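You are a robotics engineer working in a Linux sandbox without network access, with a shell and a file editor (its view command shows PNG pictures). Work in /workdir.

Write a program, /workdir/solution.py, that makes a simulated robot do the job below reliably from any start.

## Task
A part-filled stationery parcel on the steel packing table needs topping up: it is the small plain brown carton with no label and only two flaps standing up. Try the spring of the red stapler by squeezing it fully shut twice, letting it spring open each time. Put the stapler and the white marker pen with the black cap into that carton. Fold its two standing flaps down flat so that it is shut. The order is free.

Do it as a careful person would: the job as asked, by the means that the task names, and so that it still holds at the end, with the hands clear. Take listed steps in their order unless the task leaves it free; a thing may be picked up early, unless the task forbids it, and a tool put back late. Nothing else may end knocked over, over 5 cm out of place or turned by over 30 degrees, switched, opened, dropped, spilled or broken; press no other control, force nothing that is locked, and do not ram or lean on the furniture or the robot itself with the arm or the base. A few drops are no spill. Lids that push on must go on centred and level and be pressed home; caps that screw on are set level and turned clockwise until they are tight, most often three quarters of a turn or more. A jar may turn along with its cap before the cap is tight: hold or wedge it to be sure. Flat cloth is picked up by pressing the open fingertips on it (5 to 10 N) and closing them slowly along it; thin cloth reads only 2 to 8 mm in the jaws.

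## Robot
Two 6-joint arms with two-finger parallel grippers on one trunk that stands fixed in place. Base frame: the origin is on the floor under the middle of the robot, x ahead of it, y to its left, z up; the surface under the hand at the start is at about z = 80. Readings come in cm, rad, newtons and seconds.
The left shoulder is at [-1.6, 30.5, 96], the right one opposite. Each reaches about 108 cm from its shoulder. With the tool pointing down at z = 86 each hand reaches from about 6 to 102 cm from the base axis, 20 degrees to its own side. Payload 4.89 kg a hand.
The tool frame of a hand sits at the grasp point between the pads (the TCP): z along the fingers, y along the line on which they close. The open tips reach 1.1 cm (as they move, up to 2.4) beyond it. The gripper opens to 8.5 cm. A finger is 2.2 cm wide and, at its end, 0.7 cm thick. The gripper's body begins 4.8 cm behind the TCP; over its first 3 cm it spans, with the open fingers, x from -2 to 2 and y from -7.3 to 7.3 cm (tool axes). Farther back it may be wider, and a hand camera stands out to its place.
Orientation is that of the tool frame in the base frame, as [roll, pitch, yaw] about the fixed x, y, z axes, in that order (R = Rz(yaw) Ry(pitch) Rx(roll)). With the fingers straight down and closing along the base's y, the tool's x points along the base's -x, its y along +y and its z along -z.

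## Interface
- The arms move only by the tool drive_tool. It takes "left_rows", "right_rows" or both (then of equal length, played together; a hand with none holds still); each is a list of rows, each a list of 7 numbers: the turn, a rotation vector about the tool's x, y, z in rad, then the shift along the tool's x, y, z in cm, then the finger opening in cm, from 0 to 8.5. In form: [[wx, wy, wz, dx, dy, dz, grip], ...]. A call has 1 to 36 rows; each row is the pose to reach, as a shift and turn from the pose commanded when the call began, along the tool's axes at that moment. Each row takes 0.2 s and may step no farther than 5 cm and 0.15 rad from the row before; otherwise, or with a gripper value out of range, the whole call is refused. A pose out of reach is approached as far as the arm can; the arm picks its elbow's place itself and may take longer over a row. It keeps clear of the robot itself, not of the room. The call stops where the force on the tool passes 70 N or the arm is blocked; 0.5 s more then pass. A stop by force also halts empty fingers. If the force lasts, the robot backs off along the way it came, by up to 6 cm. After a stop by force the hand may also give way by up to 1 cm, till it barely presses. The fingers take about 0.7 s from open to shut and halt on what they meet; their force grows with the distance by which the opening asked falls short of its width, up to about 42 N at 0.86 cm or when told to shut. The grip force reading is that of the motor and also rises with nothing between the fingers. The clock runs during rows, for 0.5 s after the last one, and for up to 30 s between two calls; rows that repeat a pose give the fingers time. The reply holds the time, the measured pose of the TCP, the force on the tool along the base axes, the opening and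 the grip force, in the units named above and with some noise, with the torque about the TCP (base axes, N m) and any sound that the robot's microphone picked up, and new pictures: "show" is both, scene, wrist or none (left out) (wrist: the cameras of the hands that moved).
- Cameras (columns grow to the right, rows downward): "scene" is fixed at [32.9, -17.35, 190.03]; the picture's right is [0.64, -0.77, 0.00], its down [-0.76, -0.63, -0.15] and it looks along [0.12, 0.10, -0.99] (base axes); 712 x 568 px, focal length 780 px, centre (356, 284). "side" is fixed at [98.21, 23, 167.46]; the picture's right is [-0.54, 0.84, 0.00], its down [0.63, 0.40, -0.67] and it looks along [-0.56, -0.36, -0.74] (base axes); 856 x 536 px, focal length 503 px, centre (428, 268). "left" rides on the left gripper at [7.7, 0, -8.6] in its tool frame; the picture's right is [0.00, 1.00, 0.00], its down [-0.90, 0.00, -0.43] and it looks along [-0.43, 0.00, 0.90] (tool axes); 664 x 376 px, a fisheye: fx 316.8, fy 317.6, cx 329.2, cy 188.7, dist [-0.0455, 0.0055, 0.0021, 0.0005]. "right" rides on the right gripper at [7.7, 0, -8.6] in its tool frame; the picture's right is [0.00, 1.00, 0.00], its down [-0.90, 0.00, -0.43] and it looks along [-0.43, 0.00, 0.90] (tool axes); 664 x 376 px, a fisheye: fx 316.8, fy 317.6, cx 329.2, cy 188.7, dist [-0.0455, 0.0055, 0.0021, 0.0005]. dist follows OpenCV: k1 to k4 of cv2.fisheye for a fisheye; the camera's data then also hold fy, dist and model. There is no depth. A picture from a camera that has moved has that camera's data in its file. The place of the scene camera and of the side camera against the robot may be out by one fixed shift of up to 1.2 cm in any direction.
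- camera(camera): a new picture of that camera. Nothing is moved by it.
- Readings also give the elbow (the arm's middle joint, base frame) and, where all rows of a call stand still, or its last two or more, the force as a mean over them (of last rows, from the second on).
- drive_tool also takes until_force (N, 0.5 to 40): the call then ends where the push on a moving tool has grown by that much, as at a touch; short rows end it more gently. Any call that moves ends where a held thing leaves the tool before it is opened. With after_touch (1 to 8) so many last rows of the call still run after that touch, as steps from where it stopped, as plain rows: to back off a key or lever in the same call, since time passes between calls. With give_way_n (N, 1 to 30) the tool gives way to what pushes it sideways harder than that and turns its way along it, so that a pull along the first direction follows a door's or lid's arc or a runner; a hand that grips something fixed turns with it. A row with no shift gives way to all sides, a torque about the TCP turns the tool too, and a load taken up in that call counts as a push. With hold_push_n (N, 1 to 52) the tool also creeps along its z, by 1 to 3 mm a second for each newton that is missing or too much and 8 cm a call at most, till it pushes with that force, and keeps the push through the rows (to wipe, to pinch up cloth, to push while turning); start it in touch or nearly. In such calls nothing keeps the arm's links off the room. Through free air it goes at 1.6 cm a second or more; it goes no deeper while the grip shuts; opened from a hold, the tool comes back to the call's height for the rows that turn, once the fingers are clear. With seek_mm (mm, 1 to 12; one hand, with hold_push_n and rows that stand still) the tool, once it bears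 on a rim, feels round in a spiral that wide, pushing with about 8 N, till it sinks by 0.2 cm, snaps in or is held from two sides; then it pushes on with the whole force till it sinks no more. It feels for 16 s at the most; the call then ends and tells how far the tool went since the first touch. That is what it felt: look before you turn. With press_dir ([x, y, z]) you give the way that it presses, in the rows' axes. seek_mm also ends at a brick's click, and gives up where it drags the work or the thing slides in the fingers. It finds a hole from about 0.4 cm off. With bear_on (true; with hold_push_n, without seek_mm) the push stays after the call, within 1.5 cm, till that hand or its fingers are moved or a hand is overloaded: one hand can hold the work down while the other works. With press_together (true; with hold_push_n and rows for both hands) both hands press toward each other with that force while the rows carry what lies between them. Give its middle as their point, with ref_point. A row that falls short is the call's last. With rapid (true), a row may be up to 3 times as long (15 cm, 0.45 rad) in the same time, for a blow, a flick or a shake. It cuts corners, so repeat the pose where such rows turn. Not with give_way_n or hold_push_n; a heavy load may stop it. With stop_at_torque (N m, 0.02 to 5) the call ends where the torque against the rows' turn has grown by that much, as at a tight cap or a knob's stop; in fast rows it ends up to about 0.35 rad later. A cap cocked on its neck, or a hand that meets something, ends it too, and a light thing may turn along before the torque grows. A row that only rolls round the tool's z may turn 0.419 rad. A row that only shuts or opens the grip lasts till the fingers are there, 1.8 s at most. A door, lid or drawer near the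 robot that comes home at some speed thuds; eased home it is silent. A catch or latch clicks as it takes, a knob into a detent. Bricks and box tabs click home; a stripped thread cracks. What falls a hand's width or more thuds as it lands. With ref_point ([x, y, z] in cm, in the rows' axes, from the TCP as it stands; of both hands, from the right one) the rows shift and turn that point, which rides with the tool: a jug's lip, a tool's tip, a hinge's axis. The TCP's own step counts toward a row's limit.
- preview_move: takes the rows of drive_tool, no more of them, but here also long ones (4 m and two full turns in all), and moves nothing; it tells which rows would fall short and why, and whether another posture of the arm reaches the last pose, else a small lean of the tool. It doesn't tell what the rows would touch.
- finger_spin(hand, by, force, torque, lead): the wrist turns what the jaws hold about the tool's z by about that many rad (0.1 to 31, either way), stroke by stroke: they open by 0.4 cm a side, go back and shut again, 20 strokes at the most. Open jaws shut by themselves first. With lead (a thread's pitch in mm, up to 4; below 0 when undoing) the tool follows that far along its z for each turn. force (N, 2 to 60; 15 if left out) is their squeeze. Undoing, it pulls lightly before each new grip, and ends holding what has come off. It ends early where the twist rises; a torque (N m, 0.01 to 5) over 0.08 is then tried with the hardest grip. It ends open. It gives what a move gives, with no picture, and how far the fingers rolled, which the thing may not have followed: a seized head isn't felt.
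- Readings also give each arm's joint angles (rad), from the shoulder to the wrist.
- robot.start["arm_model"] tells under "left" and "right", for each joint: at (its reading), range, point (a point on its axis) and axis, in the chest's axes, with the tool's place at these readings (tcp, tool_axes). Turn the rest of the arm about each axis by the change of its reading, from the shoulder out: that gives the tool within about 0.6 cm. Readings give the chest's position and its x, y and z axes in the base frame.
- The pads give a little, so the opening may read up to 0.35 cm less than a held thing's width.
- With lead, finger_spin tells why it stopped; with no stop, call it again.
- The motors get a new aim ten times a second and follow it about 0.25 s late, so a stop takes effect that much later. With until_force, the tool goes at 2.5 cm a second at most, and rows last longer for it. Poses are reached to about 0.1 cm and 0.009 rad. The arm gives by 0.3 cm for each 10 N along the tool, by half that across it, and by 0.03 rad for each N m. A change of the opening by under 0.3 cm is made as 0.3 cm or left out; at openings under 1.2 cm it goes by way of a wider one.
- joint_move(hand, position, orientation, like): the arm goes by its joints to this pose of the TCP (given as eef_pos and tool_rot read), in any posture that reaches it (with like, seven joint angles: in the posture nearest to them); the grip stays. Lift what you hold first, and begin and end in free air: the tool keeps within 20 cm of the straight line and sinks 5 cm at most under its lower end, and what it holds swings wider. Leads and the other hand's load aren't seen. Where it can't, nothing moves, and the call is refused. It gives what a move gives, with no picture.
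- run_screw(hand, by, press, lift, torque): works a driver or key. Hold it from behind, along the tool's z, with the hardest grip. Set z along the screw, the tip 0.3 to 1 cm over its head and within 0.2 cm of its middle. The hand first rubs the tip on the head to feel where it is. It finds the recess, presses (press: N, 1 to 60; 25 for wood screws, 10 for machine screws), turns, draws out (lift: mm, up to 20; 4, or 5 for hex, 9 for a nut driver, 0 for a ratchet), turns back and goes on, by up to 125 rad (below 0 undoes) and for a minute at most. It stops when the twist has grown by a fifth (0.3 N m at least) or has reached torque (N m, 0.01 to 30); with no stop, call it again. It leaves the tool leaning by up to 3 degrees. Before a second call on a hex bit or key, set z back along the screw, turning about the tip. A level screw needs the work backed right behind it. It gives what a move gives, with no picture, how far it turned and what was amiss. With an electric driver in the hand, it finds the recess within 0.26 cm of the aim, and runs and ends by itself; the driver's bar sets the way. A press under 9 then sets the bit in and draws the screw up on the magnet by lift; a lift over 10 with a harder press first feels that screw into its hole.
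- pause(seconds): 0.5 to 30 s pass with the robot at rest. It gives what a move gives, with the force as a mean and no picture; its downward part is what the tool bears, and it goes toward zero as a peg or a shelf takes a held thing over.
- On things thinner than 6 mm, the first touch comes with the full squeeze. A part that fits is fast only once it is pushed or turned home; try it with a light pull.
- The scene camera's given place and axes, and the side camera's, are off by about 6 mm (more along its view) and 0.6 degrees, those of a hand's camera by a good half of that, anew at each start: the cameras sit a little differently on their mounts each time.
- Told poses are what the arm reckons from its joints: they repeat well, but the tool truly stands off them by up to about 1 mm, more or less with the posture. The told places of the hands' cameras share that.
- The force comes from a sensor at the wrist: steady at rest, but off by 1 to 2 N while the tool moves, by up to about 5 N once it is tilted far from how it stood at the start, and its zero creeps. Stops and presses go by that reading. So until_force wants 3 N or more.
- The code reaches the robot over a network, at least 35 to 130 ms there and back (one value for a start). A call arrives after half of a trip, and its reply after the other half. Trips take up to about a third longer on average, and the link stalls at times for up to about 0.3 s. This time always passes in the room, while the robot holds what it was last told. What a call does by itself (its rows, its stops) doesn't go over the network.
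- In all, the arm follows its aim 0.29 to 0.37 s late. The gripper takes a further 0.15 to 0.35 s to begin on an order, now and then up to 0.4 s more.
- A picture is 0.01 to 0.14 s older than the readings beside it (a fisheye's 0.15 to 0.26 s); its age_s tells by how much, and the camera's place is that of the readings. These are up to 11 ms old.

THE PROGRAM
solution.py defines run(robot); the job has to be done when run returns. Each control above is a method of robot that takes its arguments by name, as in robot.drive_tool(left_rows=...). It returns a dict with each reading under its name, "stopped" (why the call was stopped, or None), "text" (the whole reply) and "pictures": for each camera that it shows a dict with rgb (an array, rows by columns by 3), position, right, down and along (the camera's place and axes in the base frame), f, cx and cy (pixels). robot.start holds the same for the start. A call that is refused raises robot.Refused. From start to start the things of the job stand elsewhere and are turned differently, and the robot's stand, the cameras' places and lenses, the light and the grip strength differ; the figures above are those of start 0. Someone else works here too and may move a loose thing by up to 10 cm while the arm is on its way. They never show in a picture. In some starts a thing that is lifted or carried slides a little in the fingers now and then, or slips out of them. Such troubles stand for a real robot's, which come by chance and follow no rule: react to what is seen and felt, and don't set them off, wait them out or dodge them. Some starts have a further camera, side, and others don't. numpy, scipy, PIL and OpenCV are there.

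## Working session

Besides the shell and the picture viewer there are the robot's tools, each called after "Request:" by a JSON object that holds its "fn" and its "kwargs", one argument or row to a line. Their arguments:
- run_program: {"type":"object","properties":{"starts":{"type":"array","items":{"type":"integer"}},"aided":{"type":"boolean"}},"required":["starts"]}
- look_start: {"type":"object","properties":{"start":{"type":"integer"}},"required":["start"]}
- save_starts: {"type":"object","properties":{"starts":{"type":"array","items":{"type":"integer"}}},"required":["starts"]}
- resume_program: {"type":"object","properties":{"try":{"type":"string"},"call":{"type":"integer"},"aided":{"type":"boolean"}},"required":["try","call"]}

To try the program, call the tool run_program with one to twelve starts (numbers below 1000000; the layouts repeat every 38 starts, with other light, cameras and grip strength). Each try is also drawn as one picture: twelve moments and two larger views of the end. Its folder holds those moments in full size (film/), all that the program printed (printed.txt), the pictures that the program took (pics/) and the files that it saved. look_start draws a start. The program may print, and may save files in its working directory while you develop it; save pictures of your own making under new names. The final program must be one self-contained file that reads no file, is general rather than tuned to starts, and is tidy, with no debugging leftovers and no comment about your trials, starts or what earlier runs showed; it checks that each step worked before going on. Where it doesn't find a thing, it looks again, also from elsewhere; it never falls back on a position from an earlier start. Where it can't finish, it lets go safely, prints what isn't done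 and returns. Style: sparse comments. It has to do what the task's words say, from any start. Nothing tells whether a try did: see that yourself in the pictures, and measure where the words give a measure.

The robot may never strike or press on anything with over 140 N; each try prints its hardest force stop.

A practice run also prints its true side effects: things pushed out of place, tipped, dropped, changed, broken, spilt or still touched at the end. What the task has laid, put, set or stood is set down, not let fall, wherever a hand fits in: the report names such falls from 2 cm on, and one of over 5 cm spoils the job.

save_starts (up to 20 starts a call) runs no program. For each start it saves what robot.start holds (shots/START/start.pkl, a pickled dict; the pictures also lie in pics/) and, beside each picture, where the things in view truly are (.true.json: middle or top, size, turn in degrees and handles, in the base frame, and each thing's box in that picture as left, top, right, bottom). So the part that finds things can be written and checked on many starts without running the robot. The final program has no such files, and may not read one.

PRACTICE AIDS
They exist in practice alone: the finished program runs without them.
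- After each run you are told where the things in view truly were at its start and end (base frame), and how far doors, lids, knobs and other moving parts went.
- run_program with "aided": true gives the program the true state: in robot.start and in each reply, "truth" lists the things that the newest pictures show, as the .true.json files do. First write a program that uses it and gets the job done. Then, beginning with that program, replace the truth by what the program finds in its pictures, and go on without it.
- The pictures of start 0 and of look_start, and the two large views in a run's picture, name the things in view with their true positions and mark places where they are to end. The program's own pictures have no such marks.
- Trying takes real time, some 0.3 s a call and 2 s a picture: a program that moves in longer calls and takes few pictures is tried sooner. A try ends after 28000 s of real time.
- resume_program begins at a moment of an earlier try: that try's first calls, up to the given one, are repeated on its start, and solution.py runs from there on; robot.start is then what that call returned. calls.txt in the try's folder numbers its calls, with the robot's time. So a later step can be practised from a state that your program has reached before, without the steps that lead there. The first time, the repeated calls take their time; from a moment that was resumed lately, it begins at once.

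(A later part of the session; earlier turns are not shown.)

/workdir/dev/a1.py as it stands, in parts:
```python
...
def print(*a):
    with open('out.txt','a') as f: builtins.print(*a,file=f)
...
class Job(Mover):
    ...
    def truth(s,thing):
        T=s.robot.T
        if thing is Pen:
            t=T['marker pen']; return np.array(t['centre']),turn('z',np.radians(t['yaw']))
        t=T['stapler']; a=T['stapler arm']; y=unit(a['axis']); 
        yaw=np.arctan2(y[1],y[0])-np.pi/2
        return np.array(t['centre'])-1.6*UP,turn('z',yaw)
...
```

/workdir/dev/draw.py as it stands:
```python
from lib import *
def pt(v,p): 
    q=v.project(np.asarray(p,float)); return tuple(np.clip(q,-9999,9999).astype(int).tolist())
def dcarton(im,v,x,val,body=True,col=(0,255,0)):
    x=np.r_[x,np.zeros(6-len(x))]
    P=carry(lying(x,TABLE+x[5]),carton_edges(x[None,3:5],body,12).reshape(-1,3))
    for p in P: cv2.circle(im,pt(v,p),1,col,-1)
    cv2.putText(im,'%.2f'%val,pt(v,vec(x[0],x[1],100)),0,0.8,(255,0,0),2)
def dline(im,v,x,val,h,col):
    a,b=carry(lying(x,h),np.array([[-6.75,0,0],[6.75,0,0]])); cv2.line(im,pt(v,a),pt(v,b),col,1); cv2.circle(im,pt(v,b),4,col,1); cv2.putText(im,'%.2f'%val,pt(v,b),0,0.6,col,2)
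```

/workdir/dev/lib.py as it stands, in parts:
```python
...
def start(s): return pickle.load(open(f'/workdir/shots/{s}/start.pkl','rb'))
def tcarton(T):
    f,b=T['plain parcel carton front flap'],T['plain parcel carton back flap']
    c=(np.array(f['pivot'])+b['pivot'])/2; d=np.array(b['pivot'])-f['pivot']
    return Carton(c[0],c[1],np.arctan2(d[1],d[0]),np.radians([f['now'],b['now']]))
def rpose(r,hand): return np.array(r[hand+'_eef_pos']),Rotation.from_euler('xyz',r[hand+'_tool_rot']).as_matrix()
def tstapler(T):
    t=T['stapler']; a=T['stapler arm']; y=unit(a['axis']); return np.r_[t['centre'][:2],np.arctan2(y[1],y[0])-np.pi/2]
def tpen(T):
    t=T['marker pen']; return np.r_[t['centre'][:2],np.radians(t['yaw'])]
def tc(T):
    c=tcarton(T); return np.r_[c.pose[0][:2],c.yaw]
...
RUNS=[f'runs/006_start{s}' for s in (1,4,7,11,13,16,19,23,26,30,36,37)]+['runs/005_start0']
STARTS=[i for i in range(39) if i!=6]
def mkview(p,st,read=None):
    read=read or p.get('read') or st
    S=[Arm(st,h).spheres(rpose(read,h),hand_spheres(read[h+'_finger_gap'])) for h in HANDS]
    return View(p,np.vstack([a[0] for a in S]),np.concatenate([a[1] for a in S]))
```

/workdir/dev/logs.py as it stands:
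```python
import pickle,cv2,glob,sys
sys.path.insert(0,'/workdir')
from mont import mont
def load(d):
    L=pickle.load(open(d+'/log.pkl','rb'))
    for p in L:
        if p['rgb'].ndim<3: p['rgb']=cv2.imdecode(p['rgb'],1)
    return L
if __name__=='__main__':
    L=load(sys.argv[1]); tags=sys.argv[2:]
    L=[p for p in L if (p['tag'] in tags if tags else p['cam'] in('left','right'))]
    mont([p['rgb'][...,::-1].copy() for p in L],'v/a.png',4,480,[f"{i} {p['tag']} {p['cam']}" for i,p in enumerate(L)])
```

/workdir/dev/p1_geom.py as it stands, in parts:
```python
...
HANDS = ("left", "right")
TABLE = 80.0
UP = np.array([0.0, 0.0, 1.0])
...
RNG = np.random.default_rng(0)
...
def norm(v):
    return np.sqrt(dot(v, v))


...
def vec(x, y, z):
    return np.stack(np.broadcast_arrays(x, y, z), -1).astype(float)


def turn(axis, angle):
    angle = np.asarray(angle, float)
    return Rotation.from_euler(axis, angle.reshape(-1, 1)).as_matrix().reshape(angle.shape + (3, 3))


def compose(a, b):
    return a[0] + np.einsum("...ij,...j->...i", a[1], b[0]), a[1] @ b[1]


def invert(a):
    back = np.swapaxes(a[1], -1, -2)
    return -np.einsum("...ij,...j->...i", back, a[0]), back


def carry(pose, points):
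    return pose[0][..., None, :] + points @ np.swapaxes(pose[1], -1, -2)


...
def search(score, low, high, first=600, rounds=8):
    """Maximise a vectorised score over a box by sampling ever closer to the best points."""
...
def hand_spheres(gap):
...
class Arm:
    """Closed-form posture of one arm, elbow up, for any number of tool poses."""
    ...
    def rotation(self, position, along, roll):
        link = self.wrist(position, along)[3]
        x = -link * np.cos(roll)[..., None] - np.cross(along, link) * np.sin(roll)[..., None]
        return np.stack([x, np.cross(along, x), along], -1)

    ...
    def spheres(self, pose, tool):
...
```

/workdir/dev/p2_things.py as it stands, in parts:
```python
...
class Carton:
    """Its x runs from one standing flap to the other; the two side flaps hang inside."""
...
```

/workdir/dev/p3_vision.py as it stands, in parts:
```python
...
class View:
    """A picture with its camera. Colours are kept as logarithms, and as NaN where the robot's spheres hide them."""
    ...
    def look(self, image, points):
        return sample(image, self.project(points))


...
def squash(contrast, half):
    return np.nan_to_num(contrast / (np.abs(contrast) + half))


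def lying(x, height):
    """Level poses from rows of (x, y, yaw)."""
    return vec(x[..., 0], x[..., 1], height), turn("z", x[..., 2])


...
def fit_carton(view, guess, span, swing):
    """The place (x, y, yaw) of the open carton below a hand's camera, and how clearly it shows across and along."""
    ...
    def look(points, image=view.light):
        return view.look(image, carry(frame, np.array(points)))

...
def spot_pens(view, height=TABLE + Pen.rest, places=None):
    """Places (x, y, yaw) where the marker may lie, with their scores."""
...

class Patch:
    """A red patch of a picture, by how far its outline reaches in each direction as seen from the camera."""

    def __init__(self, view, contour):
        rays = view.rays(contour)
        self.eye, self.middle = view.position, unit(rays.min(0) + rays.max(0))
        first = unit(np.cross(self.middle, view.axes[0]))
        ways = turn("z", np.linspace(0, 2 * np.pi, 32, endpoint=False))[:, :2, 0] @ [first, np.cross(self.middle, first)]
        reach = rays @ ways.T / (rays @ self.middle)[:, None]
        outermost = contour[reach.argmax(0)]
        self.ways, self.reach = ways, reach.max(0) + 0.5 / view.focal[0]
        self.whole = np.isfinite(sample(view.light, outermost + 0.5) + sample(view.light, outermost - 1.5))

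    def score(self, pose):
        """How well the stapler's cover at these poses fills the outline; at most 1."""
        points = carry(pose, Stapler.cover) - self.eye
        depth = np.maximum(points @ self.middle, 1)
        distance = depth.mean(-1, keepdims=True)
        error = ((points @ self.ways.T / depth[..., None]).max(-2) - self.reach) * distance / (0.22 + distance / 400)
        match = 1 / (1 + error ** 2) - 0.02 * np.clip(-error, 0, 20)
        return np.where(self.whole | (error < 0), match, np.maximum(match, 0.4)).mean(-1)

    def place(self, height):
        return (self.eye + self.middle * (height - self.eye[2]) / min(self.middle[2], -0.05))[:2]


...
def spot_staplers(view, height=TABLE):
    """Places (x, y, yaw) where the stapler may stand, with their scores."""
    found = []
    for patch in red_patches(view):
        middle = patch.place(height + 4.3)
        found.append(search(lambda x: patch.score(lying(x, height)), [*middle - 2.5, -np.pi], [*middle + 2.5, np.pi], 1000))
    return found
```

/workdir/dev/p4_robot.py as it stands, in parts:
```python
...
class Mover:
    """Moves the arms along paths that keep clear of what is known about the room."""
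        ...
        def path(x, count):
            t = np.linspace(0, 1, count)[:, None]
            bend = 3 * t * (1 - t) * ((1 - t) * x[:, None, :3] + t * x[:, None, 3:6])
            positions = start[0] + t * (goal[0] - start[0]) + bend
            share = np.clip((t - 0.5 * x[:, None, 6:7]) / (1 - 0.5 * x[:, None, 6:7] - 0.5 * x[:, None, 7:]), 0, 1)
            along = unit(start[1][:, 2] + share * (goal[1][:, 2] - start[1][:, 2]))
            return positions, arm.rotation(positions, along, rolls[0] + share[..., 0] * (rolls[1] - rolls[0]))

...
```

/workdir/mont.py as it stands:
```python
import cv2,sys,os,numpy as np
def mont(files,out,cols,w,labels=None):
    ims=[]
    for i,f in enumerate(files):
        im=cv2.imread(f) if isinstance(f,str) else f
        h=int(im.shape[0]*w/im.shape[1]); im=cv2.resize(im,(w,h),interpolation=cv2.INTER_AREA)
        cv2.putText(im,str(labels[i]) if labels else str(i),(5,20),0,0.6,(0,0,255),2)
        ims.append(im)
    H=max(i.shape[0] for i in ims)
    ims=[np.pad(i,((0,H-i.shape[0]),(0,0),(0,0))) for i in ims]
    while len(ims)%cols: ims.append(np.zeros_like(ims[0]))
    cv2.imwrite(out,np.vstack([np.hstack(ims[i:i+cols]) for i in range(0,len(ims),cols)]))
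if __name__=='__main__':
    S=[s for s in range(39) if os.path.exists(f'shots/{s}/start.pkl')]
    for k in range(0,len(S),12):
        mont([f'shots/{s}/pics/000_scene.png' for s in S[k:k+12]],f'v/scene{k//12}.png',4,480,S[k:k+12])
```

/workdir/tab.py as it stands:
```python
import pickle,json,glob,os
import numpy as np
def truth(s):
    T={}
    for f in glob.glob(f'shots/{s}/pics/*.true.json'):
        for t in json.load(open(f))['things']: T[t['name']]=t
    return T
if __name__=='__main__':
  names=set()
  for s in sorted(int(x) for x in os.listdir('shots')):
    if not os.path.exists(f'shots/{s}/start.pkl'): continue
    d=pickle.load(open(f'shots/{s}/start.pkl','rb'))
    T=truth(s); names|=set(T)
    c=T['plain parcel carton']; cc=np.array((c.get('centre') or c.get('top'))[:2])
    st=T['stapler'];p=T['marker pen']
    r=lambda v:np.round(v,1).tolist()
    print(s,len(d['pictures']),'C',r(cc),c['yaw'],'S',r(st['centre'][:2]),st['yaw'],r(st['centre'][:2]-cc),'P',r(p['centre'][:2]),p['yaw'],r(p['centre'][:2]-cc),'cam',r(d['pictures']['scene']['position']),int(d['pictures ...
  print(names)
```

View /workdir/v/a.png

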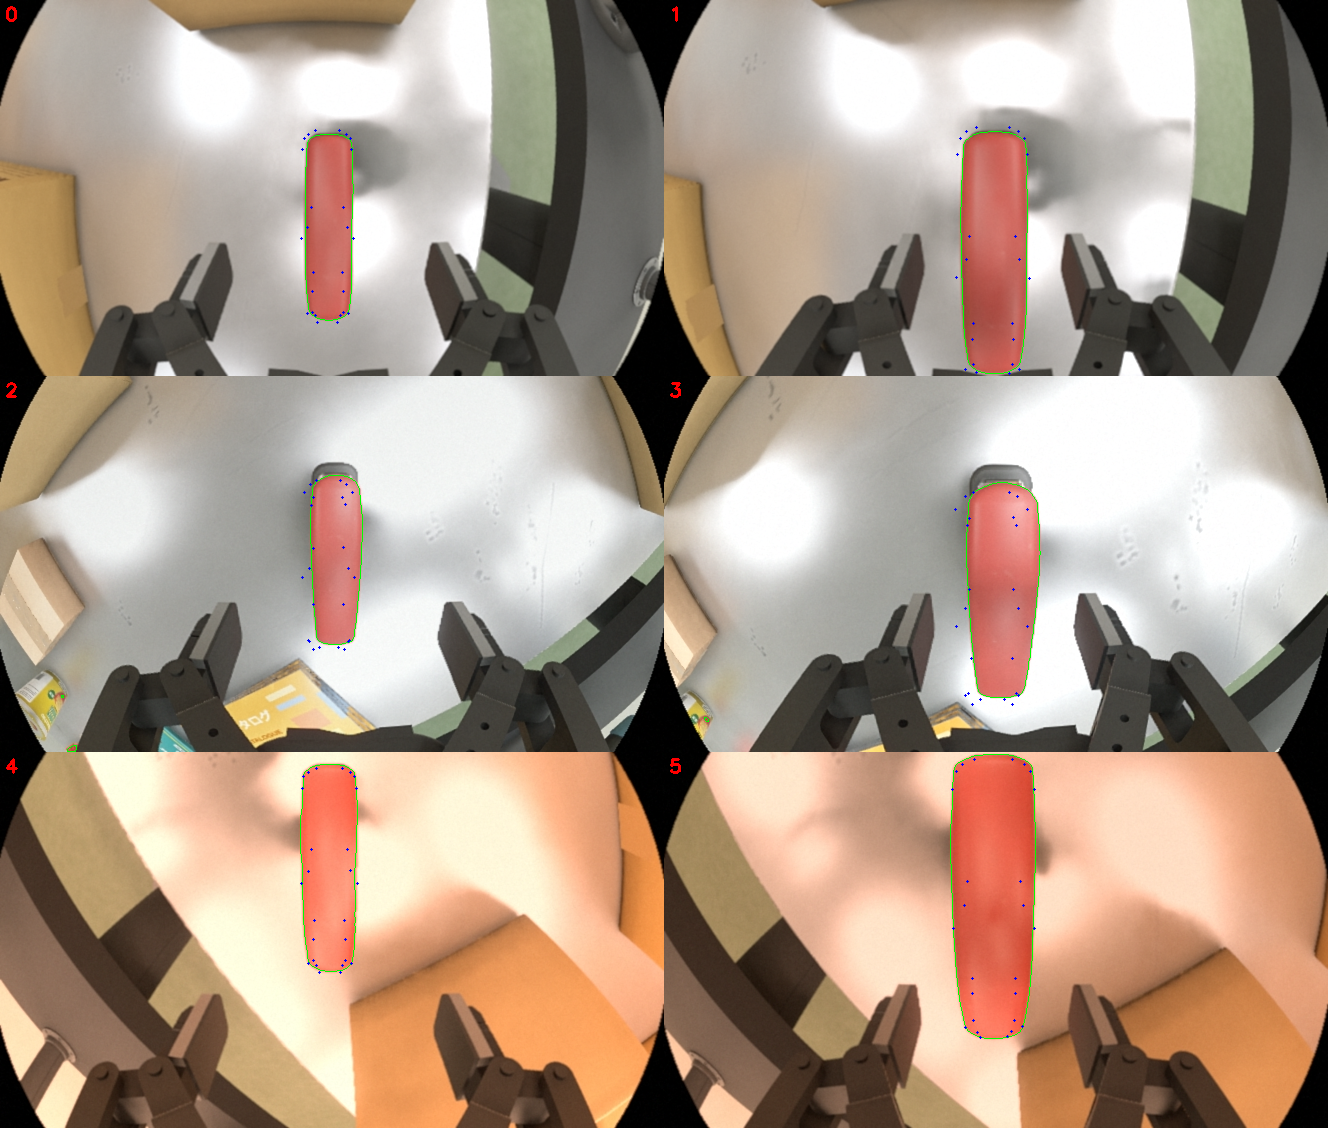

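```bash
cd /workdir; cat > dev/v9.py <<'E'
import sys,time; sys.path.insert(0,'/workdir/dev')
from lib import *
def mk(p,st,thing):
    read=p['read']; S=[Arm(st,h).spheres(rpose(read,h),hand_spheres(read[h+'_finger_gap'])) for h in HANDS]
    C=[a[0] for a in S]; Rr=[a[1] for a in S]
    if thing:
        T=p['truth']; pl=lying(tpen(T),T['marker pen']['centre'][2]) if thing is Pen else lying(tstapler(T),T['stapler']['centre'][2]-1.6)
        C.append(carry(pl,thing.spheres[:,:3])); Rr.append(thing.spheres[:,3]*1.3)
    return View(p,np.vstack(C),np.concatenate(Rr))
def open_width(view,carton):
    grid=np.moveaxis(np.mgrid[-8:8.1:0.25,-7:7.1:1,Carton.RIM:Carton.RIM+1],0,-1)[:,:,0]
    profile=np.nanmedian(view.look(view.light,carry(carton.pose,grid)),1)
    return 0.25*(np.nanpercentile(profile,85)-profile>0.4).sum(), np.isnan(profile).sum(), np.nanpercentile(profile,85)-np.nanpercentile(profile,12)
import warnings; warnings.simplefilter('ignore')
for r in RUNS:
    s=int(r.split('start')[1]); st=start(s); A=load(r); o=f'{s:2d} '
    if sys.argv[1]=='held':
      for p in A:
        pos,R=rpose(p['read'],p['cam']) if p['cam'] in HANDS else (None,None)
        if p['tag']=='held' and norm(pos[:2]-tc(p['truth'])[:2])<9:
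            thing=Pen if p['read'][p['cam']+'_finger_gap']<2.5 else Stapler
            v=mk(p,st,thing); t=tc(p['truth']); x,a,b=fit_carton(v,t+RNG.uniform(-1,1,3)*[.5,.5,.02],11,0.5)
            o+='%s z%.0f %.2f %.2f %s|'%(thing.name[0],pos[2],a,b,np.round(np.r_[x[:2]-t[:2],np.degrees(x[2]-t[2])],1))
    if sys.argv[1]=='after':
      for i,p in enumerate([p for p in A if p['tag']=='after']+[p for p in A if p['tag']=='filled']):
        v=mk(p,st,None); T=p['truth']; c=tc(T); pl=np.mgrid[-9:9:.4,-9:9:.4].reshape(2,-1).T+c[:2]
        F=sorted(spot_pens(v,86.5,pl),key=lambda f:-f[1]); t=tpen(T)
        o+='P%.2f e%.1f z%.1f'%(F[0][1],norm(F[0][0][:2]-t[:2]),T['marker pen']['centre'][2]) if F else 'P-'
        if i:
            F=sorted(spot_staplers(v,85.6),key=lambda f:-f[1]); o+=' S%.2f e%.1f'%(F[0][1],norm(F[0][0][:2]-tstapler(T)[:2])) if F else 'S-'
        o+='|'
    if sys.argv[1]=='shut':
      for p in A:
        if p['tag'] in('shut','fold','filled'):
            o+='%s %.1f %d %.2f|'%(p['tag'][:2],*open_width(mk(p,st,None),tcarton(p['truth'])))
    print(o)
E
python3 dev/v9.py held; python3 dev/v9.py after; python3 dev/v9.py shut; python3 - <<'E'
import sys; sys.path.insert(0,'/workdir/dev')
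from lib import *
F=np.degrees([tcarton(truth(s)).flaps for s in STARTS]); print(F.min(0),F.max(0)); print(tstapler(truth(26)),tc(truth(26)))
E
```

```text
 1 m z106 0.72 0.43 [ 0.3  0.5 -0.5]|s z108 0.67 0.49 [-0.1 -0.4  0.1]|
 4 m z106 0.48 0.46 [ 0.8 -0.1  0. ]|s z108 0.56 0.47 [ 0.2  0.2 -0.6]|
 7 m z106 0.61 0.41 [ 0.1  0.2 -0.2]|s z108 0.61 0.32 [ 0.   0.1 -0. ]|
11 m z106 0.57 0.42 [-0.4 -0.2  0.9]|s z108 0.60 0.16 [-0.4 -0.2  0.8]|
13 m z106 0.56 0.47 [ 0.4 -0.3 -0.3]|s z108 0.71 0.13 [0.  0.2 1. ]|
16 m z106 0.60 0.30 [ 0.2 -0.2  0.5]|s z108 0.60 0.32 [ 0.4 -0.2 -0.5]|
19 m z106 0.67 0.43 [-0.1 -0.   0.1]|s z108 0.61 0.27 [-0.   0.1  0.8]|
23 m z106 0.52 0.38 [0.5 0.6 0.3]|s z108 0.55 0.21 [ 0.4 -0.1 -0.5]|
26 m z106 0.65 0.36 [ 0.2  0.1 -1.4]|
30 m z106 0.71 0.38 [-0.1 -0.2  0.3]|s z108 0.66 0.23 [-0.3 -0.2  1.8]|
36 m z106 0.54 0.32 [0.4 0.5 0.5]|s z108 0.49 0.30 [0.6 0.2 0.4]|
37 m z106 0.62 0.30 [-0.3  0.3  1. ]|s z108 0.56 0.41 [-0.2  0.   0.3]|
 0 m z106 0.58 0.49 [-0.1  0.3  0.1]|s z108 0.63 0.29 [0.1 0.1 0.6]|
 1 P0.40 e1.5 z86.5|P0.42 e0.4 z86.5 S0.96 e0.5|P0.39 e0.1 z86.5 S0.89 e0.2|P0.54 e0.3 z86.5 S0.92 e0.3|
 4 P0.61 e0.6 z86.5|P0.50 e0.5 z86.5 S0.96 e0.4|P0.37 e0.8 z86.5 S0.89 e0.4|P0.49 e0.4 z86.5 S0.94 e0.5|
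 7 P0.48 e1.7 z86.5|P0.46 e1.7 z86.5 S0.93 e0.1|P0.42 e0.4 z86.5 S0.94 e0.0|P0.43 e6.0 z86.5 S0.93 e0.2|
11 P0.64 e0.4 z86.5|P0.59 e0.6 z86.5 S0.83 e0.5|P0.61 e0.4 z86.5 S0.94 e0.4|P0.59 e0.2 z86.5 S0.92 e0.3|
13 P0.57 e0.3 z86.6|P0.53 e0.6 z86.6 S0.95 e0.4|P0.53 e0.3 z86.6 S0.95 e0.3|P0.61 e0.1 z86.6 S0.94 e0.1|
16 P0.59 e0.4 z86.5|P0.56 e0.2 z86.5 S0.98 e0.2|P0.47 e0.4 z86.5 S0.94 e0.6|P0.55 e0.5 z86.5 S0.96 e0.4|
19 P0.63 e0.8 z86.5|P0.47 e0.2 z86.5 S0.93 e0.3|P0.38 e1.0 z86.5 S0.92 e0.2|P0.57 e0.1 z86.5 S0.95 e0.1|
23 P0.61 e0.3 z86.5|P0.45 e1.6 z86.5 S0.95 e0.4|P0.41 e5.7 z86.5 S0.90 e0.5|P0.56 e0.2 z86.5 S0.93 e0.2|
26 P0.47 e5.3 z86.5|P0.39 e5.3 z86.5 S0.66 e5.5|P0.55 e0.3 z86.5 S0.84 e93.0|
30 P0.45 e0.2 z86.5|P0.38 e1.2 z86.5 S0.96 e0.2|P0.44 e7.1 z86.5 S0.91 e0.4|P0.52 e0.7 z86.5 S0.94 e0.7|
36 P0.43 e4.1 z86.5|P0.48 e3.7 z86.5 S0.83 e0.2|P0.48 e0.4 z86.5 S0.93 e0.5|P0.40 e1.5 z86.5 S0.97 e0.8|
37 P0.36 e0.6 z86.5|P0.52 e0.6 z86.5 S0.92 e0.6|P0.56 e0.5 z86.5 S0.95 e0.5|P0.37 e6.0 z86.5 S0.94 e0.5|
 0 P0.60 e0.2 z86.5|P0.54 e0.4 z86.5 S0.88 e0.2|P0.57 e0.1 z86.5 S0.91 e0.3|P0.62 e0.4 z86.5 S0.92 e0.2|
 1 fi 0.2 0 0.22|fi 0.2 0 0.22|fo 8.2 0 0.90|fo 0.2 0 0.07|sh 0.2 0 0.07|sh 0.2 0 0.09|
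 4 fi 0.0 0 0.26|fi 0.0 0 0.21|fo 8.0 0 0.81|fo 0.2 0 0.07|sh 0.2 0 0.05|sh 0.2 0 0.05|
 7 fi 0.0 0 0.21|fi 0.0 0 0.16|fo 8.2 0 0.80|fo 0.2 0 0.04|sh 0.2 0 0.08|sh 0.2 0 0.06|
11 fi 0.0 0 0.32|fi 0.5 0 0.23|fo 8.5 0 0.77|fo 0.2 0 0.06|sh 0.2 0 0.04|sh 0.0 0 0.04|
13 fi 0.2 0 0.25|fi 0.0 0 0.25|fo 8.5 0 0.77|fo 0.2 0 0.09|sh 0.2 0 0.08|sh 0.0 0 0.07|
16 fi 0.0 0 0.22|fi 0.0 0 0.22|fo 8.5 0 0.65|fo 0.0 0 0.04|sh 0.0 0 0.05|sh 0.2 0 0.04|
19 fi 0.2 0 0.28|fi 0.8 0 0.30|fo 8.2 0 0.89|fo 0.2 0 0.10|sh 0.2 0 0.07|sh 0.2 0 0.05|
23 fi 0.0 0 0.21|fi 0.5 0 0.27|fo 8.0 0 0.77|fo 0.2 0 0.05|sh 0.0 0 0.07|sh 0.2 0 0.03|
26 fi 0.0 0 0.22|fi 0.0 0 0.26|fo 8.2 0 0.84|fo 0.5 0 0.10|sh 0.2 0 0.09|sh 0.2 0 0.08|
30 fi 0.0 0 0.23|fi 0.2 0 0.29|fo 8.0 0 0.73|fo 0.2 0 0.07|sh 0.2 0 0.04|sh 0.2 0 0.07|
36 fi 0.5 0 0.32|fi 0.0 0 0.26|fo 8.8 0 0.88|fo 0.0 0 0.06|sh 0.0 0 0.06|sh 0.2 0 0.06|
37 fi 0.5 0 0.28|fi 0.0 0 0.28|fo 6.5 0 0.60|fo 0.2 0 0.05|sh 0.2 0 0.08|sh 0.0 0 0.04|
 0 fi 0.8 0 0.29|fi 0.0 0 0.20|fo 8.0 0 0.70|fo 0.2 0 0.04|sh 0.0 0 0.04|sh 0.2 0 0.06|
[1.7 3.4] [12.8  3.4]
[31.5  40.7  -1.86] [45.7  -4.4   0.07]
```

```bash
cd /workdir; grep -h placed runs/006*/out.txt | tr '\n' ' '; cat > /tmp/m.py <<'E'
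import sys; sys.path.insert(0,'/workdir/dev')
from lib import *
ims=[]
for s in (1,7,26,36,37,0):
    r=f'runs/006_start{s}' if s else 'runs/005_start0'; st=start(s); p=[p for p in load(r) if p['tag']=='after'][0]
    v=mkview(p,st); im=p['rgb'][...,::-1].copy()[:,130:530]
    ims+= [im, cv2.cvtColor(np.clip(np.nan_to_num(v.brown)*200+50,0,255).astype(np.uint8)[:,130:530],8)]
mont(ims,'v/a.png',4,340)
E
python3 /tmp/m.py
```

```text
placed [ 0.16 -0.15  0.  ] placed [0.14 0.06 0.  ] placed [-0.01 -0.22  0.  ] placed [0.01 0.   0.  ] placed [ 0.1  -0.06  0.1 ] placed [-0.02 -0.02  0.  ] placed [ 0.09 -0.01  0.  ] placed [ 0.   -0.04  0.  ] placed [-0.03  0.07  0.  ] placed [ 0.06 -0.1   0.  ] placed [-0.06  0.15  0.  ] placed [-0.25 -0.21  0.  ] placed [ 0.06 -0.13  0.  ] placed [ 0.13 -0.14  0.  ] placed [0.23 0.09 0.  ] placed [ 0.26 -0.13  0.  ] placed [ 0.05 -0.02  0.  ] placed [ 0.2  -0.06  0.  ] placed [0.08 0.02 0.  ] placed [-0.06  0.07  0.  ] placed [0.05 0.07 0.  ] placed [-0.17  0.02  0.  ] placed [0.05 0.17 0.  ] 
```

View /workdir/v/a.png

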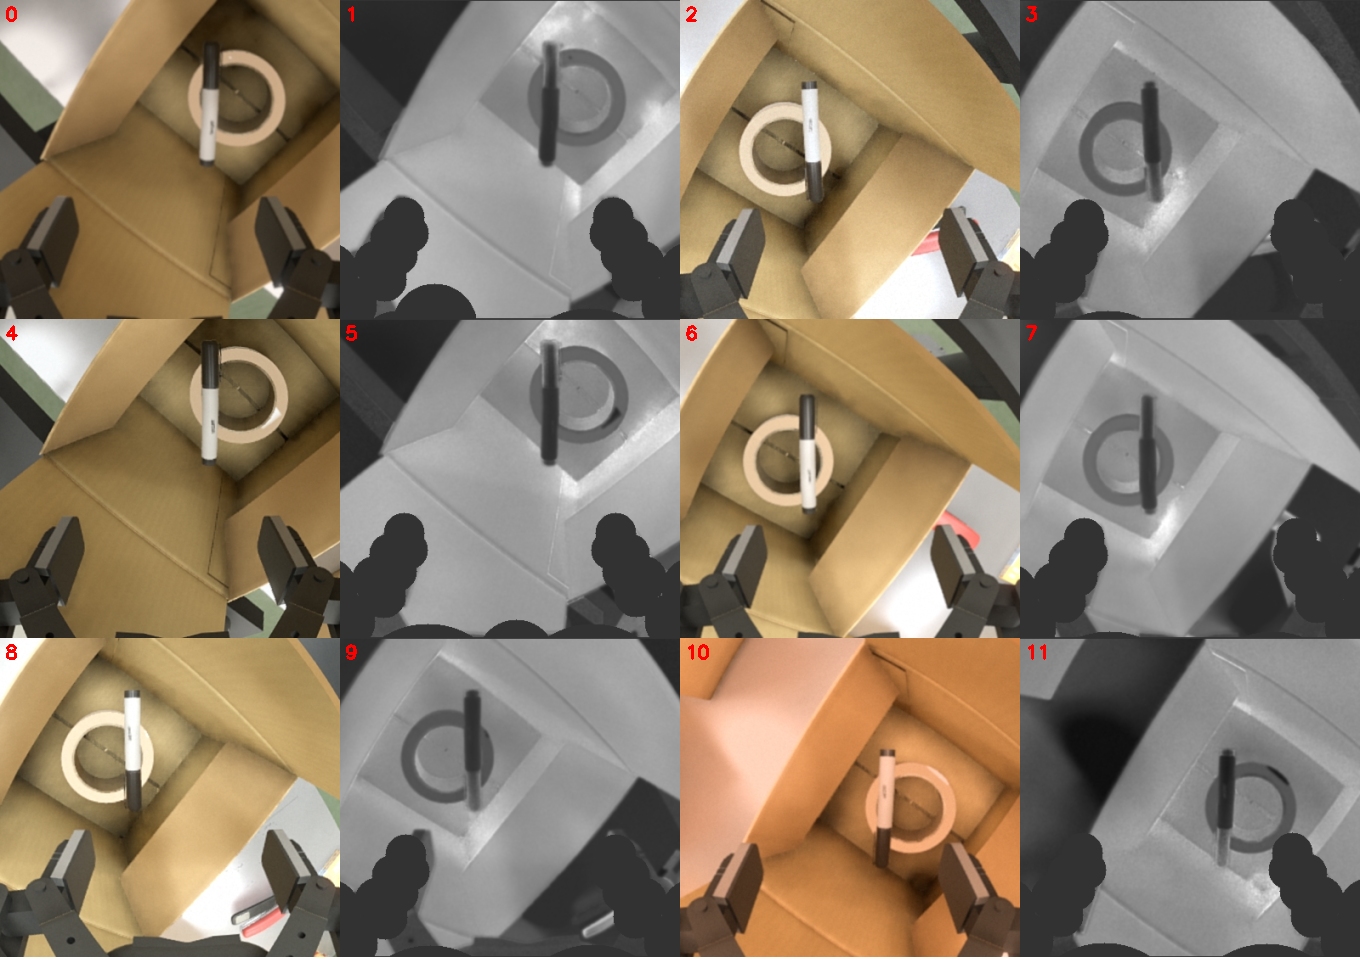

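```bash
cd /workdir; python3 - <<'E'
s=open('dev/p3_vision.py').read()
s=s.replace('''class Patch:''','''def packed_pen(view, carton):
    """The place of the marker in the carton, by its colourless barrel against the card, and how clearly it shows."""
    barrel, cap = np.linspace(-5.4, 1.0, 6), np.array([2.6, 4.0, 5.4])

    def score(x):
        pose = lying(x, x[:, 3])
        left, middle, right = (view.look(view.brown, carry(pose, vec(barrel, side, 0.3))) for side in (-1.4, 0, 1.4))
        bright, dark = (view.look(view.light, carry(pose, vec(along, 0, 0.3))) for along in (barrel, cap))
        return np.minimum(squash(np.minimum(left, right) - middle, 0.15).mean(-1) - np.nan_to_num(middle.std(-1)),
                          squash(np.median(bright, -1)[:, None] - dark, 0.4).min(-1))

    middle = carton.pose[0][:2]
    x, value = search(score, [*middle - 8, -np.pi, TABLE + 1.5], [*middle + 8, np.pi, TABLE + 7.5], 12000)
    return lying(x, x[3]), value


def lid_opening(view, carton):
    """The width over which the carton's top does not show as even, bright card."""
    x, y = np.mgrid[-8:8.1:0.25, -7:7.1]
    points = carry(carton.pose, vec(x, y, Carton.RIM))
    light = np.nan_to_num(view.look(view.light, points))
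    uneven = (np.abs(light - np.percentile(light, 75)) > 0.3) | (light == 0) | (view.look(view.red, points) > 0.22)
    return 0.25 * np.sum(uneven.mean(1) > 0.4)


class Patch:''')
open('dev/p3_vision.py','w').write(s)
E
cat > dev/v10.py <<'E'
import sys,time; sys.path.insert(0,'/workdir/dev')
from lib import *
for r in RUNS:
    s=int(r.split('start')[1]); st=start(s); A=load(r); o=f'{s:2d} '
    for p in A:
        if p['tag'] in('carton','after','filled'):
            v=mkview(p,st); T=p['truth']; pl,val=packed_pen(v,tcarton(T))
            o+='%s %.2f'%(p['tag'][0],val)+(' e%.1f|'%norm(pl[0][:2]-tpen(T)[:2]) if p['tag']!='carton' else '|')
    o+='  lid '
    for p in A:
        if p['tag'] in('shut','fold','filled'): o+='%s%.1f '%(p['tag'][:2],lid_opening(mkview(p,st),tcarton(p['truth'])))
    print(o)
E
python3 dev/v10.py
```

```text
 1 c 0.54|c 0.39|a 0.67 e5.9|a 0.67 e5.5|f 0.53 e7.3|f 0.67 e0.7|  lid fi9.8 fi9.5 fo8.5 fo4.2 sh0.8 sh0.5 
 4 c 0.53|c 0.32|a 0.58 e0.9|a 0.66 e0.9|f 0.64 e0.8|f 0.64 e0.5|  lid fi8.0 fi7.2 fo8.0 fo4.2 sh0.2 sh0.2 
 7 c 0.57|c 0.38|a 0.66 e0.6|a 0.63 e6.9|f 0.64 e4.8|f 0.64 e0.4|  lid fi7.8 fi7.2 fo8.2 fo3.8 sh0.2 sh0.2 
11 c 0.40|c 0.43|a 0.64 e0.7|a 0.65 e1.0|f 0.62 e6.3|f 0.62 e0.5|  lid fi8.5 fi7.8 fo8.5 fo4.5 sh0.2 sh0.2 
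13 c 0.55|c 0.43|a 0.68 e0.6|a 0.68 e6.6|f 0.65 e0.2|f 0.67 e4.6|  lid fi10.2 fi10.2 fo8.5 fo4.5 sh0.2 sh0.5 
16 c 0.47|c 0.42|a 0.61 e6.0|a 0.61 e4.5|f 0.60 e0.1|f 0.62 e0.8|  lid fi9.5 fi7.2 fo8.5 fo3.8 sh0.2 sh0.2 
19 c 0.58|c 0.38|a 0.63 e3.6|a 0.64 e3.0|f 0.66 e0.5|f 0.68 e0.6|  lid fi9.8 fi9.8 fo9.0 fo4.8 sh0.5 sh0.8 
23 c 0.49|c 0.39|a 0.61 e5.7|a 0.63 e0.7|f 0.59 e0.4|f 0.65 e0.7|  lid fi9.2 fi9.5 fo8.0 fo3.8 sh0.2 sh0.2 
26 c 0.40|c 0.38|a 0.69 e7.2|f 0.68 e5.1|f 0.67 e0.3|  lid fi5.2 fi3.2 fo8.5 fo5.0 sh0.5 sh0.5 
30 c 0.54|c 0.42|a 0.66 e4.6|a 0.67 e4.7|f 0.62 e7.7|f 0.66 e1.3|  lid fi9.2 fi8.8 fo8.2 fo4.0 sh0.2 sh0.2 
36 c 0.62|c 0.32|a 0.67 e6.2|a 0.65 e5.6|f 0.63 e6.3|f 0.63 e1.7|  lid fi10.8 fi6.2 fo9.0 fo4.0 sh0.2 sh0.2 
37 c 0.39|c 0.48|a 0.62 e5.4|a 0.64 e1.3|f 0.59 e5.3|f 0.63 e5.4|  lid fi9.0 fi10.0 fo8.0 fo4.0 sh0.2 sh0.5 
 0 c 0.54|c 0.41|a 0.62 e0.6|a 0.66 e7.5|f 0.60 e0.2|f 0.62 e0.3|  lid fi9.5 fi7.5 fo8.0 fo4.5 sh0.5 sh0.2 
```

```bash
cd /workdir; python3 - <<'E'
s=open('dev/p3_vision.py').read()
a=s.index('def packed_pen'); b=s.index('def lid_opening')
s=s[:a]+'''def packed_pen(view, carton):
    """The marker's place in the carton, where it is less brown than card and tape roll, and how clearly it shows."""
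    ring = vec(*carton.roll, Carton.ROLL_TOP) + 4.6 * turn("z", np.arange(0, 6.2, 0.3))[..., 0]
    palest = np.median(np.nan_to_num(view.look(view.brown, carry(carton.pose, ring)), nan=9))
    along = np.linspace(-5.4, 5.8, 8)

    def score(x):
        pose = lying(x, x[:, 3])
        left, middle, right = (view.look(view.brown, carry(pose, vec(along, side, 0.3))) for side in (-1.4, 0, 1.4))
        light = view.look(view.light, carry(pose, vec(along, 0, 0.3)))
        barrel = squash(np.minimum(np.minimum(left, right), palest) - middle, 0.15)[:, :5].mean(-1)
        cap = squash(light[:, :5].mean(-1, keepdims=True) - light, 0.4) + squash(left + right - 2 * middle, 0.3)
        return 0.7 * barrel + 0.15 * cap[:, 5:].mean(-1)

    middle = carton.pose[0][:2]
    x, value = search(score, [*middle - 8, -np.pi, TABLE + 1.5], [*middle + 8, np.pi, TABLE + 7.5], 20000)
    return lying(x, x[3]), value


'''+s[b:]
open('dev/p3_vision.py','w').write(s)
E
time python3 dev/v10.py | cut -c1-90
```

```text
 1 c 0.50|c 0.17|a 0.67 e1.0|a 0.67 e0.8|f 0.46 e0.6|f 0.66 e0.6|  lid fi9.8 fi9.5 fo8.5 f
 4 c 0.47|c 0.16|a 0.51 e1.6|a 0.65 e0.3|f 0.62 e0.9|f 0.64 e0.8|  lid fi8.0 fi7.2 fo8.0 f
 7 c 0.46|c 0.08|a 0.63 e0.9|a 0.62 e0.5|f 0.55 e0.6|f 0.59 e0.4|  lid fi7.8 fi7.2 fo8.2 f
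11 c 0.39|c 0.11|a 0.56 e0.7|a 0.60 e0.5|f 0.47 e1.2|f 0.64 e0.4|  lid fi8.5 fi7.8 fo8.5 f
13 c 0.50|c 0.17|a 0.65 e0.3|a 0.64 e1.4|f 0.62 e0.9|f 0.65 e0.3|  lid fi10.2 fi10.2 fo8.5
16 c 0.52|c 0.11|a 0.59 e0.7|a 0.59 e0.5|f 0.61 e0.1|f 0.63 e1.1|  lid fi9.5 fi7.2 fo8.5 f
19 c 0.47|c 0.15|a 0.61 e1.0|a 0.62 e1.1|f 0.63 e0.7|f 0.67 e0.5|  lid fi9.8 fi9.8 fo9.0 f
23 c 0.39|c 0.15|a 0.56 e0.8|a 0.62 e0.2|f 0.59 e1.3|f 0.64 e0.2|  lid fi9.2 fi9.5 fo8.0 f
26 c 0.35|c 0.15|a 0.66 e0.6|f 0.65 e0.5|f 0.65 e0.6|  lid fi5.2 fi3.2 fo8.5 fo5.0 sh0.5 s
30 c 0.42|c 0.15|a 0.61 e0.7|a 0.63 e0.7|f 0.50 e0.5|f 0.62 e0.9|  lid fi9.2 fi8.8 fo8.2 f
36 c 0.53|c 0.13|a 0.65 e0.3|a 0.64 e0.6|f 0.59 e1.1|f 0.66 e1.4|  lid fi10.8 fi6.2 fo9.0 
37 c 0.11|c 0.41|a 0.58 e0.9|a 0.64 e0.7|f 0.59 e0.7|f 0.60 e0.8|  lid fi9.0 fi10.0 fo8.0 
 0 c 0.42|c 0.11|a 0.64 e0.4|a 0.51 e5.7|f 0.60 e0.4|f 0.61 e0.4|  lid fi9.5 fi7.5 fo8.0 f
real	0m7.783s
user	0m7.937s
sys	0m0.228s
```

```bash
cd /workdir; cat > /tmp/m.py <<'E'
import sys; sys.path.insert(0,'/workdir/dev')
from draw import *
ims=[]
for s,tag,i in ((1,'carton',0),(16,'carton',0),(36,'carton',0),(1,'fold',1),(0,'after',1),(1,'filled',0)):
    r=f'runs/006_start{s}' if s else 'runs/005_start0'; st=start(s); p=[p for p in load(r) if p['tag']==tag][i]
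    v=mkview(p,st); im=p['rgb'][...,::-1].copy(); pl,val=packed_pen(v,tcarton(p['truth']))
    dline(im,v,np.r_[pl[0][:2],np.arctan2(pl[1][1,0],pl[1][0,0])],val,pl[0][2],(0,0,255)); ims.append(im[:,100:560])
mont(ims,'v/a.png',3,400)
E
python3 /tmp/m.py
```

```text
(no output)
```

View /workdir/v/a.png

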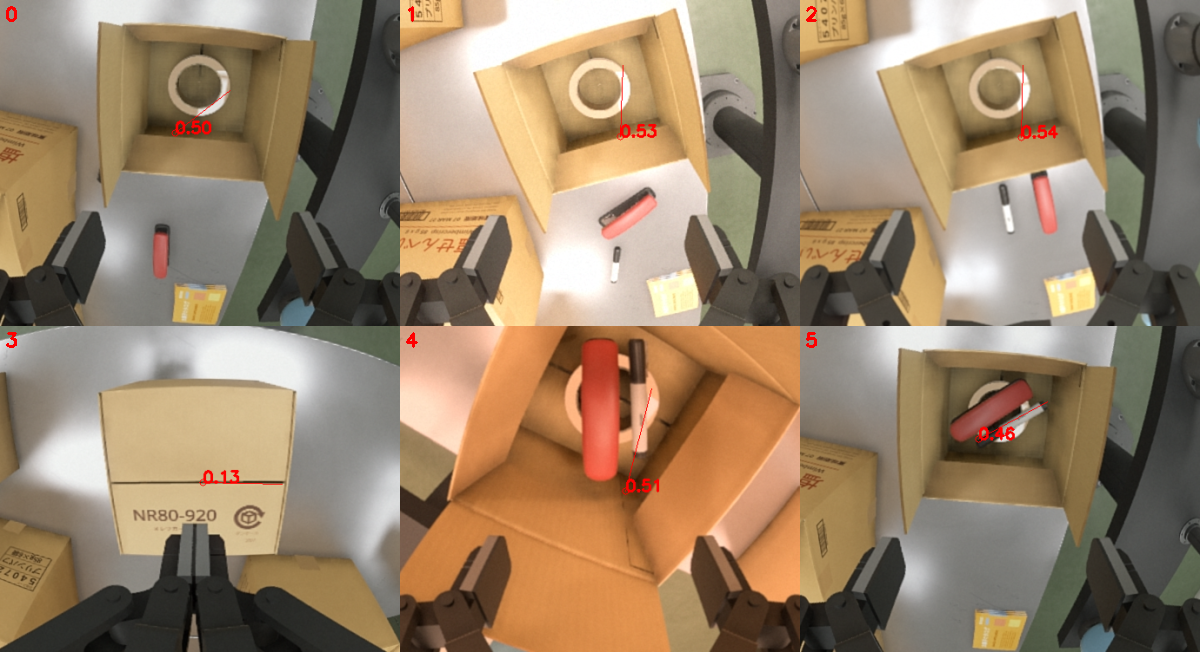

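```bash
cd /workdir; cat > dev/e3.py <<'E'

def run(robot):
    m=Mover(robot); out=[]
    hand='left'; arm=m.arms[hand]; here=m.pose(hand)
    for z in (83,95,113,124):
      for p in ((20,30),(24,30),(28,30),(32,30),(24,44),(28,44),(26,62),(30,10)):
        o=[]
        for roll in (0.,1.57,-1.57,2.9):
            pos=vec(*p,z); R=arm.rotation(pos,-UP,np.array(roll))
            t=np.linspace(0,1,9)[1:]; P=here[0]+t[:,None]*(pos-here[0]); r0=arm.roll(here)
            Rs=arm.rotation(P,np.broadcast_to(-UP,P.shape),r0+t*(roll-r0))
            sh,tu=compose(invert(here),(P,Rs)); rows=np.column_stack([Rotation.from_matrix(tu).as_rotvec(),sh,np.full(8,8.5)])
            try: r=robot.preview_move(left_rows=rows.tolist()); o.append(r['text'][:160])
            except robot.Refused as e: o.append('REF '+str(e)[:100])
        links,spare=arm.links((pos,R)); first=links[2][0]
        out.append(f'{z} {p} spare {spare:.1f} span {norm(first-arm.base):.1f} '+' || '.join(sorted(set(o))))
    open('out.txt','w').write('\n'.join(out))
E
cat dev/p1_geom.py dev/p2_things.py dev/p3_vision.py dev/p4_robot.py dev/e3.py > solution.py; grep -h "fold touch" runs/006*/out.txt | head -8
```

```text
fold touch [ 54.5  -20.81 102.37] [-0.1, 0.2, 0.8]
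fold touch [ 46.85 -21.4  102.38] [-0.1, 0.1, 0.7]
fold touch [ 54.5   -0.05 102.4 ] [-0.5, 0.3, 1.2]
fold touch [ 46.85  -0.63 102.41] [-0.5, -0.2, 1.0]
fold touch [ 54.52 -21.61 102.38] [0.1, 0.1, 1.3]
fold touch [ 46.87 -22.16 102.37] [0.4, 0.1, 1.3]
fold touch [ 59.49 -38.37 102.41] [0.3, 0.2, 1.0]
fold touch [ 51.87 -38.77 102.41] [-0.1, 0.1, 0.9]
```

Request:
{"fn": "run_program", "kwargs": {
  "starts": [26],
  "aided": true
}}

```text
start 26: the program ran to its end; ended at 13 s after 128 calls; force stops 0; side effects: none; picture: runs/007_start26/film.png
truly, at the start (base frame, cm): stapler arm middle [31.5, 40.8, 84.1], turned to -0.0 degrees (shut 0.0, open 9.0); stapler middle [31.5, 40.7, 81.6], turned 73.0 degrees; plain parcel carton top [45.7, -4.4, 80.6], turned -86.0 degrees; marker pen middle [54.1, 31.3, 80.9], turned 109.0 degrees; plain parcel carton front flap middle [36.2, -5.1, 104.8], turned to 1.7 degrees (shut 90.0, open -10.0); plain parcel carton back flap middle [55.0, -3.7, 104.8], turned to 3.4 degrees (shut 90.0, open -10.0); plain parcel carton right flap middle [46.4, -12.9, 95.6], turned to 168.0 degrees (shut 90.0, open -10.0); plain parcel carton left flap middle [45.0, 4.1, 95.6], turned to 168.0 degrees (shut 90.0, open -10.0); plain parcel carton middle [45.7, -4.4, 90.1], turned -86.0 degrees; rice cracker case front flap middle [78.0, 4.4, 106.8], turned to 97.2 degrees (shut 90.0, open -10.0); brown tape roll middle [45.7, -4.4, 83.1], turned -90.0 degrees; long parcel carton left flap middle [43.2, -42.9, 104.9], turned to 1.4 degrees (shut 90.0, open -10.0); rice cracker case right flap middle [90.4, -7.2, 114.2], turned to 26.9 degrees (shut 90.0, open -10.0)
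truly, at the end (base frame, cm): stapler arm middle [31.5, 40.8, 84.1], turned to -0.0 degrees (shut 0.0, open 9.0); stapler middle [31.5, 40.7, 81.6], turned 73.0 degrees; plain parcel carton top [45.7, -4.4, 80.6], turned -86.0 degrees; marker pen middle [54.1, 31.3, 80.9], turned 109.0 degrees; plain parcel carton front flap middle [36.2, -5.1, 104.8], turned to 1.7 degrees (shut 90.0, open -10.0); plain parcel carton back flap middle [55.0, -3.7, 104.8], turned to 3.4 degrees (shut 90.0, open -10.0); plain parcel carton right flap middle [46.4, -12.9, 95.6], turned to 168.0 degrees (shut 90.0, open -10.0); plain parcel carton left flap middle [45.0, 4.1, 95.6], turned to 168.0 degrees (shut 90.0, open -10.0); plain parcel carton middle [45.7, -4.4, 90.1], turned -86.0 degrees; rice cracker case front flap middle [78.0, 4.4, 106.8], turned to 97.2 degrees (shut 90.0, open -10.0); brown tape roll middle [45.7, -4.4, 83.1], turned -90.0 degrees; long parcel carton left flap middle [43.2, -42.9, 104.9], turned to 1.4 degrees (shut 90.0, open -10.0); rice cracker case right flap middle [90.4, -7.2, 114.2], turned to 26.9 degrees (shut 90.0, open -10.0)
truly, parts that move: stapler arm turns from 0 (shut) to 9 (open) degrees: -0 at the start, -0 to -0 on the way, -0 at the end; plain parcel carton front flap turns from 90 (shut) to -10 (open) degrees: 1.7 at the start, 1.7 to 1.7 on the way, 1.7 at the end; plain parcel carton back flap turns from 90 (shut) to -10 (open) degrees: 3.4 at the start, 3.4 to 3.4 on the way, 3.4 at the end; plain parcel carton right flap turns from 90 (shut) to -10 (open) degrees: 168 at the start, 168 to 168 on the way, 168 at the end; plain parcel carton left flap turns from 90 (shut) to -10 (open) degrees: 168 at the start, 168 to 168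 on the way, 168 at the end; rice cracker case front flap turns from 90 (shut) to -10 (open) degrees: 97.2 at the start, 97.2 to 97.2 on the way, 97.2 at the end; long parcel carton left flap turns from 90 (shut) to -10 (open) degrees: 1.4 at the start, 1.4 to 1.4 on the way, 1.4 at the end; rice cracker case right flap turns from 90 (shut) to -10 (open) degrees: 26.9 at the start, 26.9 to 26.9 on the way, 26.9 at the end
```

```bash
cd /workdir; cut -c1-230 runs/007_start26/out.txt
```

```text
83 (20, 30) spare -12.5 span 11.5 left hand would fall short: row 7, 8 (row 7: the arm would meet the robot's body; short by 1.3 cm and 0.035 rad; no clear posture reaches the last pose from her || left hand would fall short: row 
83 (24, 30) spare -10.8 span 13.2 left hand would fall short: row 8 (row 8: the arm would meet the robot's body; short by 2.3 cm and 0.07 rad; no clear posture reaches the last pose from here; i || left hand would fall short: row 
83 (28, 30) spare -8.2 span 15.8 every row is in reach
83 (32, 30) spare -5.0 span 19.0 every row is in reach
83 (24, 44) spare -12.6 span 11.4 left hand would fall short: row 7, 8 (row 7: the arm would meet the robot's body; short by 1.0 cm and 0.052 rad; no clear posture reaches the last pose from her || left hand would fall short: row 
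83 (28, 44) spare -10.5 span 13.5 left hand would fall short: row 8 (row 8: the arm would meet the robot's body; short by 1.9 cm and 0.017 rad; no clear posture reaches the last pose from here;  || left hand would fall short: row 
83 (26, 62) spare -5.4 span 18.7 every row is in reach
83 (30, 10) spare 1.0 span 29.9 every row is in reach || left hand would fall short: row 8 (row 8: joint 6 at its end (1 is at the shoulder); short by 0.5 cm and 0.314 rad; another posture of the arm reaches the last 
95 (20, 30) spare -9.3 span 23.4 every row is in reach || left hand would fall short: row 8 (row 8: the arm would meet the robot's body; short by 3.1 cm and 0.122 rad; no clear posture reaches the last pose from here;  || left han
95 (24, 30) spare -5.0 span 24.2 every row is in reach
95 (28, 30) spare -0.8 span 25.8 every row is in reach
95 (32, 30) spare 1.0 span 27.8 every row is in reach
95 (24, 44) spare -9.8 span 23.3 left hand would fall short: row 7, 8 (row 7: the arm would meet the robot's body; short by 1.2 cm and 0.0 rad; no clear posture reaches the last pose from here; || left hand would fall short: row 7
95 (28, 44) spare -4.4 span 24.4 every row is in reach
95 (26, 62) spare 1.0 span 27.6 every row is in reach
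95 (30, 10) spare 1.0 span 36.1 every row is in reach || left hand would fall short: row 8 (row 8: joint 6 at its end (1 is at the shoulder); short by 0.4 cm and 0.314 rad; another posture of the arm reaches the last 
113 (20, 30) spare -9.3 span 41.3 every row is in reach
113 (24, 30) spare -5.0 span 41.8 every row is in reach
113 (28, 30) spare -0.8 span 42.7 every row is in reach
113 (32, 30) spare 1.0 span 44.0 every row is in reach
113 (24, 44) spare -9.8 span 41.3 left hand would fall short: row 8 (row 8: the arm would meet the robot's body; short by 0.5 cm and 0.0 rad; no clear posture reaches the last pose from here; it || left hand would fall short: row 
113 (28, 44) spare -4.4 span 41.9 every row is in reach
113 (26, 62) spare 1.0 span 43.8 every row is in reach
113 (30, 10) spare 1.0 span 49.6 every row is in reach || left hand would fall short: row 8 (row 8: joint 6 at its end (1 is at the shoulder); short by 0.4 cm and 0.314 rad; another posture of the arm reaches the last 
124 (20, 30) spare -9.3 span 52.3 every row is in reach
124 (24, 30) spare -5.0 span 52.7 every row is in reach
124 (28, 30) spare -0.8 span 53.4 every row is in reach
124 (32, 30) spare 1.0 span 54.4 every row is in reach
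124 (24, 44) spare -9.8 span 52.3 every row is in reach
124 (28, 44) spare -4.4 span 52.7 every row is in reach
124 (26, 62) spare 1.0 span 54.3 every row is in reach
124 (30, 10) spare 1.0 span 59.1 every row is in reach || left hand would fall short: row 8 (row 8: joint 6 at its end (1 is at the shoulder); short by 0.4 cm and 0.314 rad; another posture of the arm reaches the last 
```

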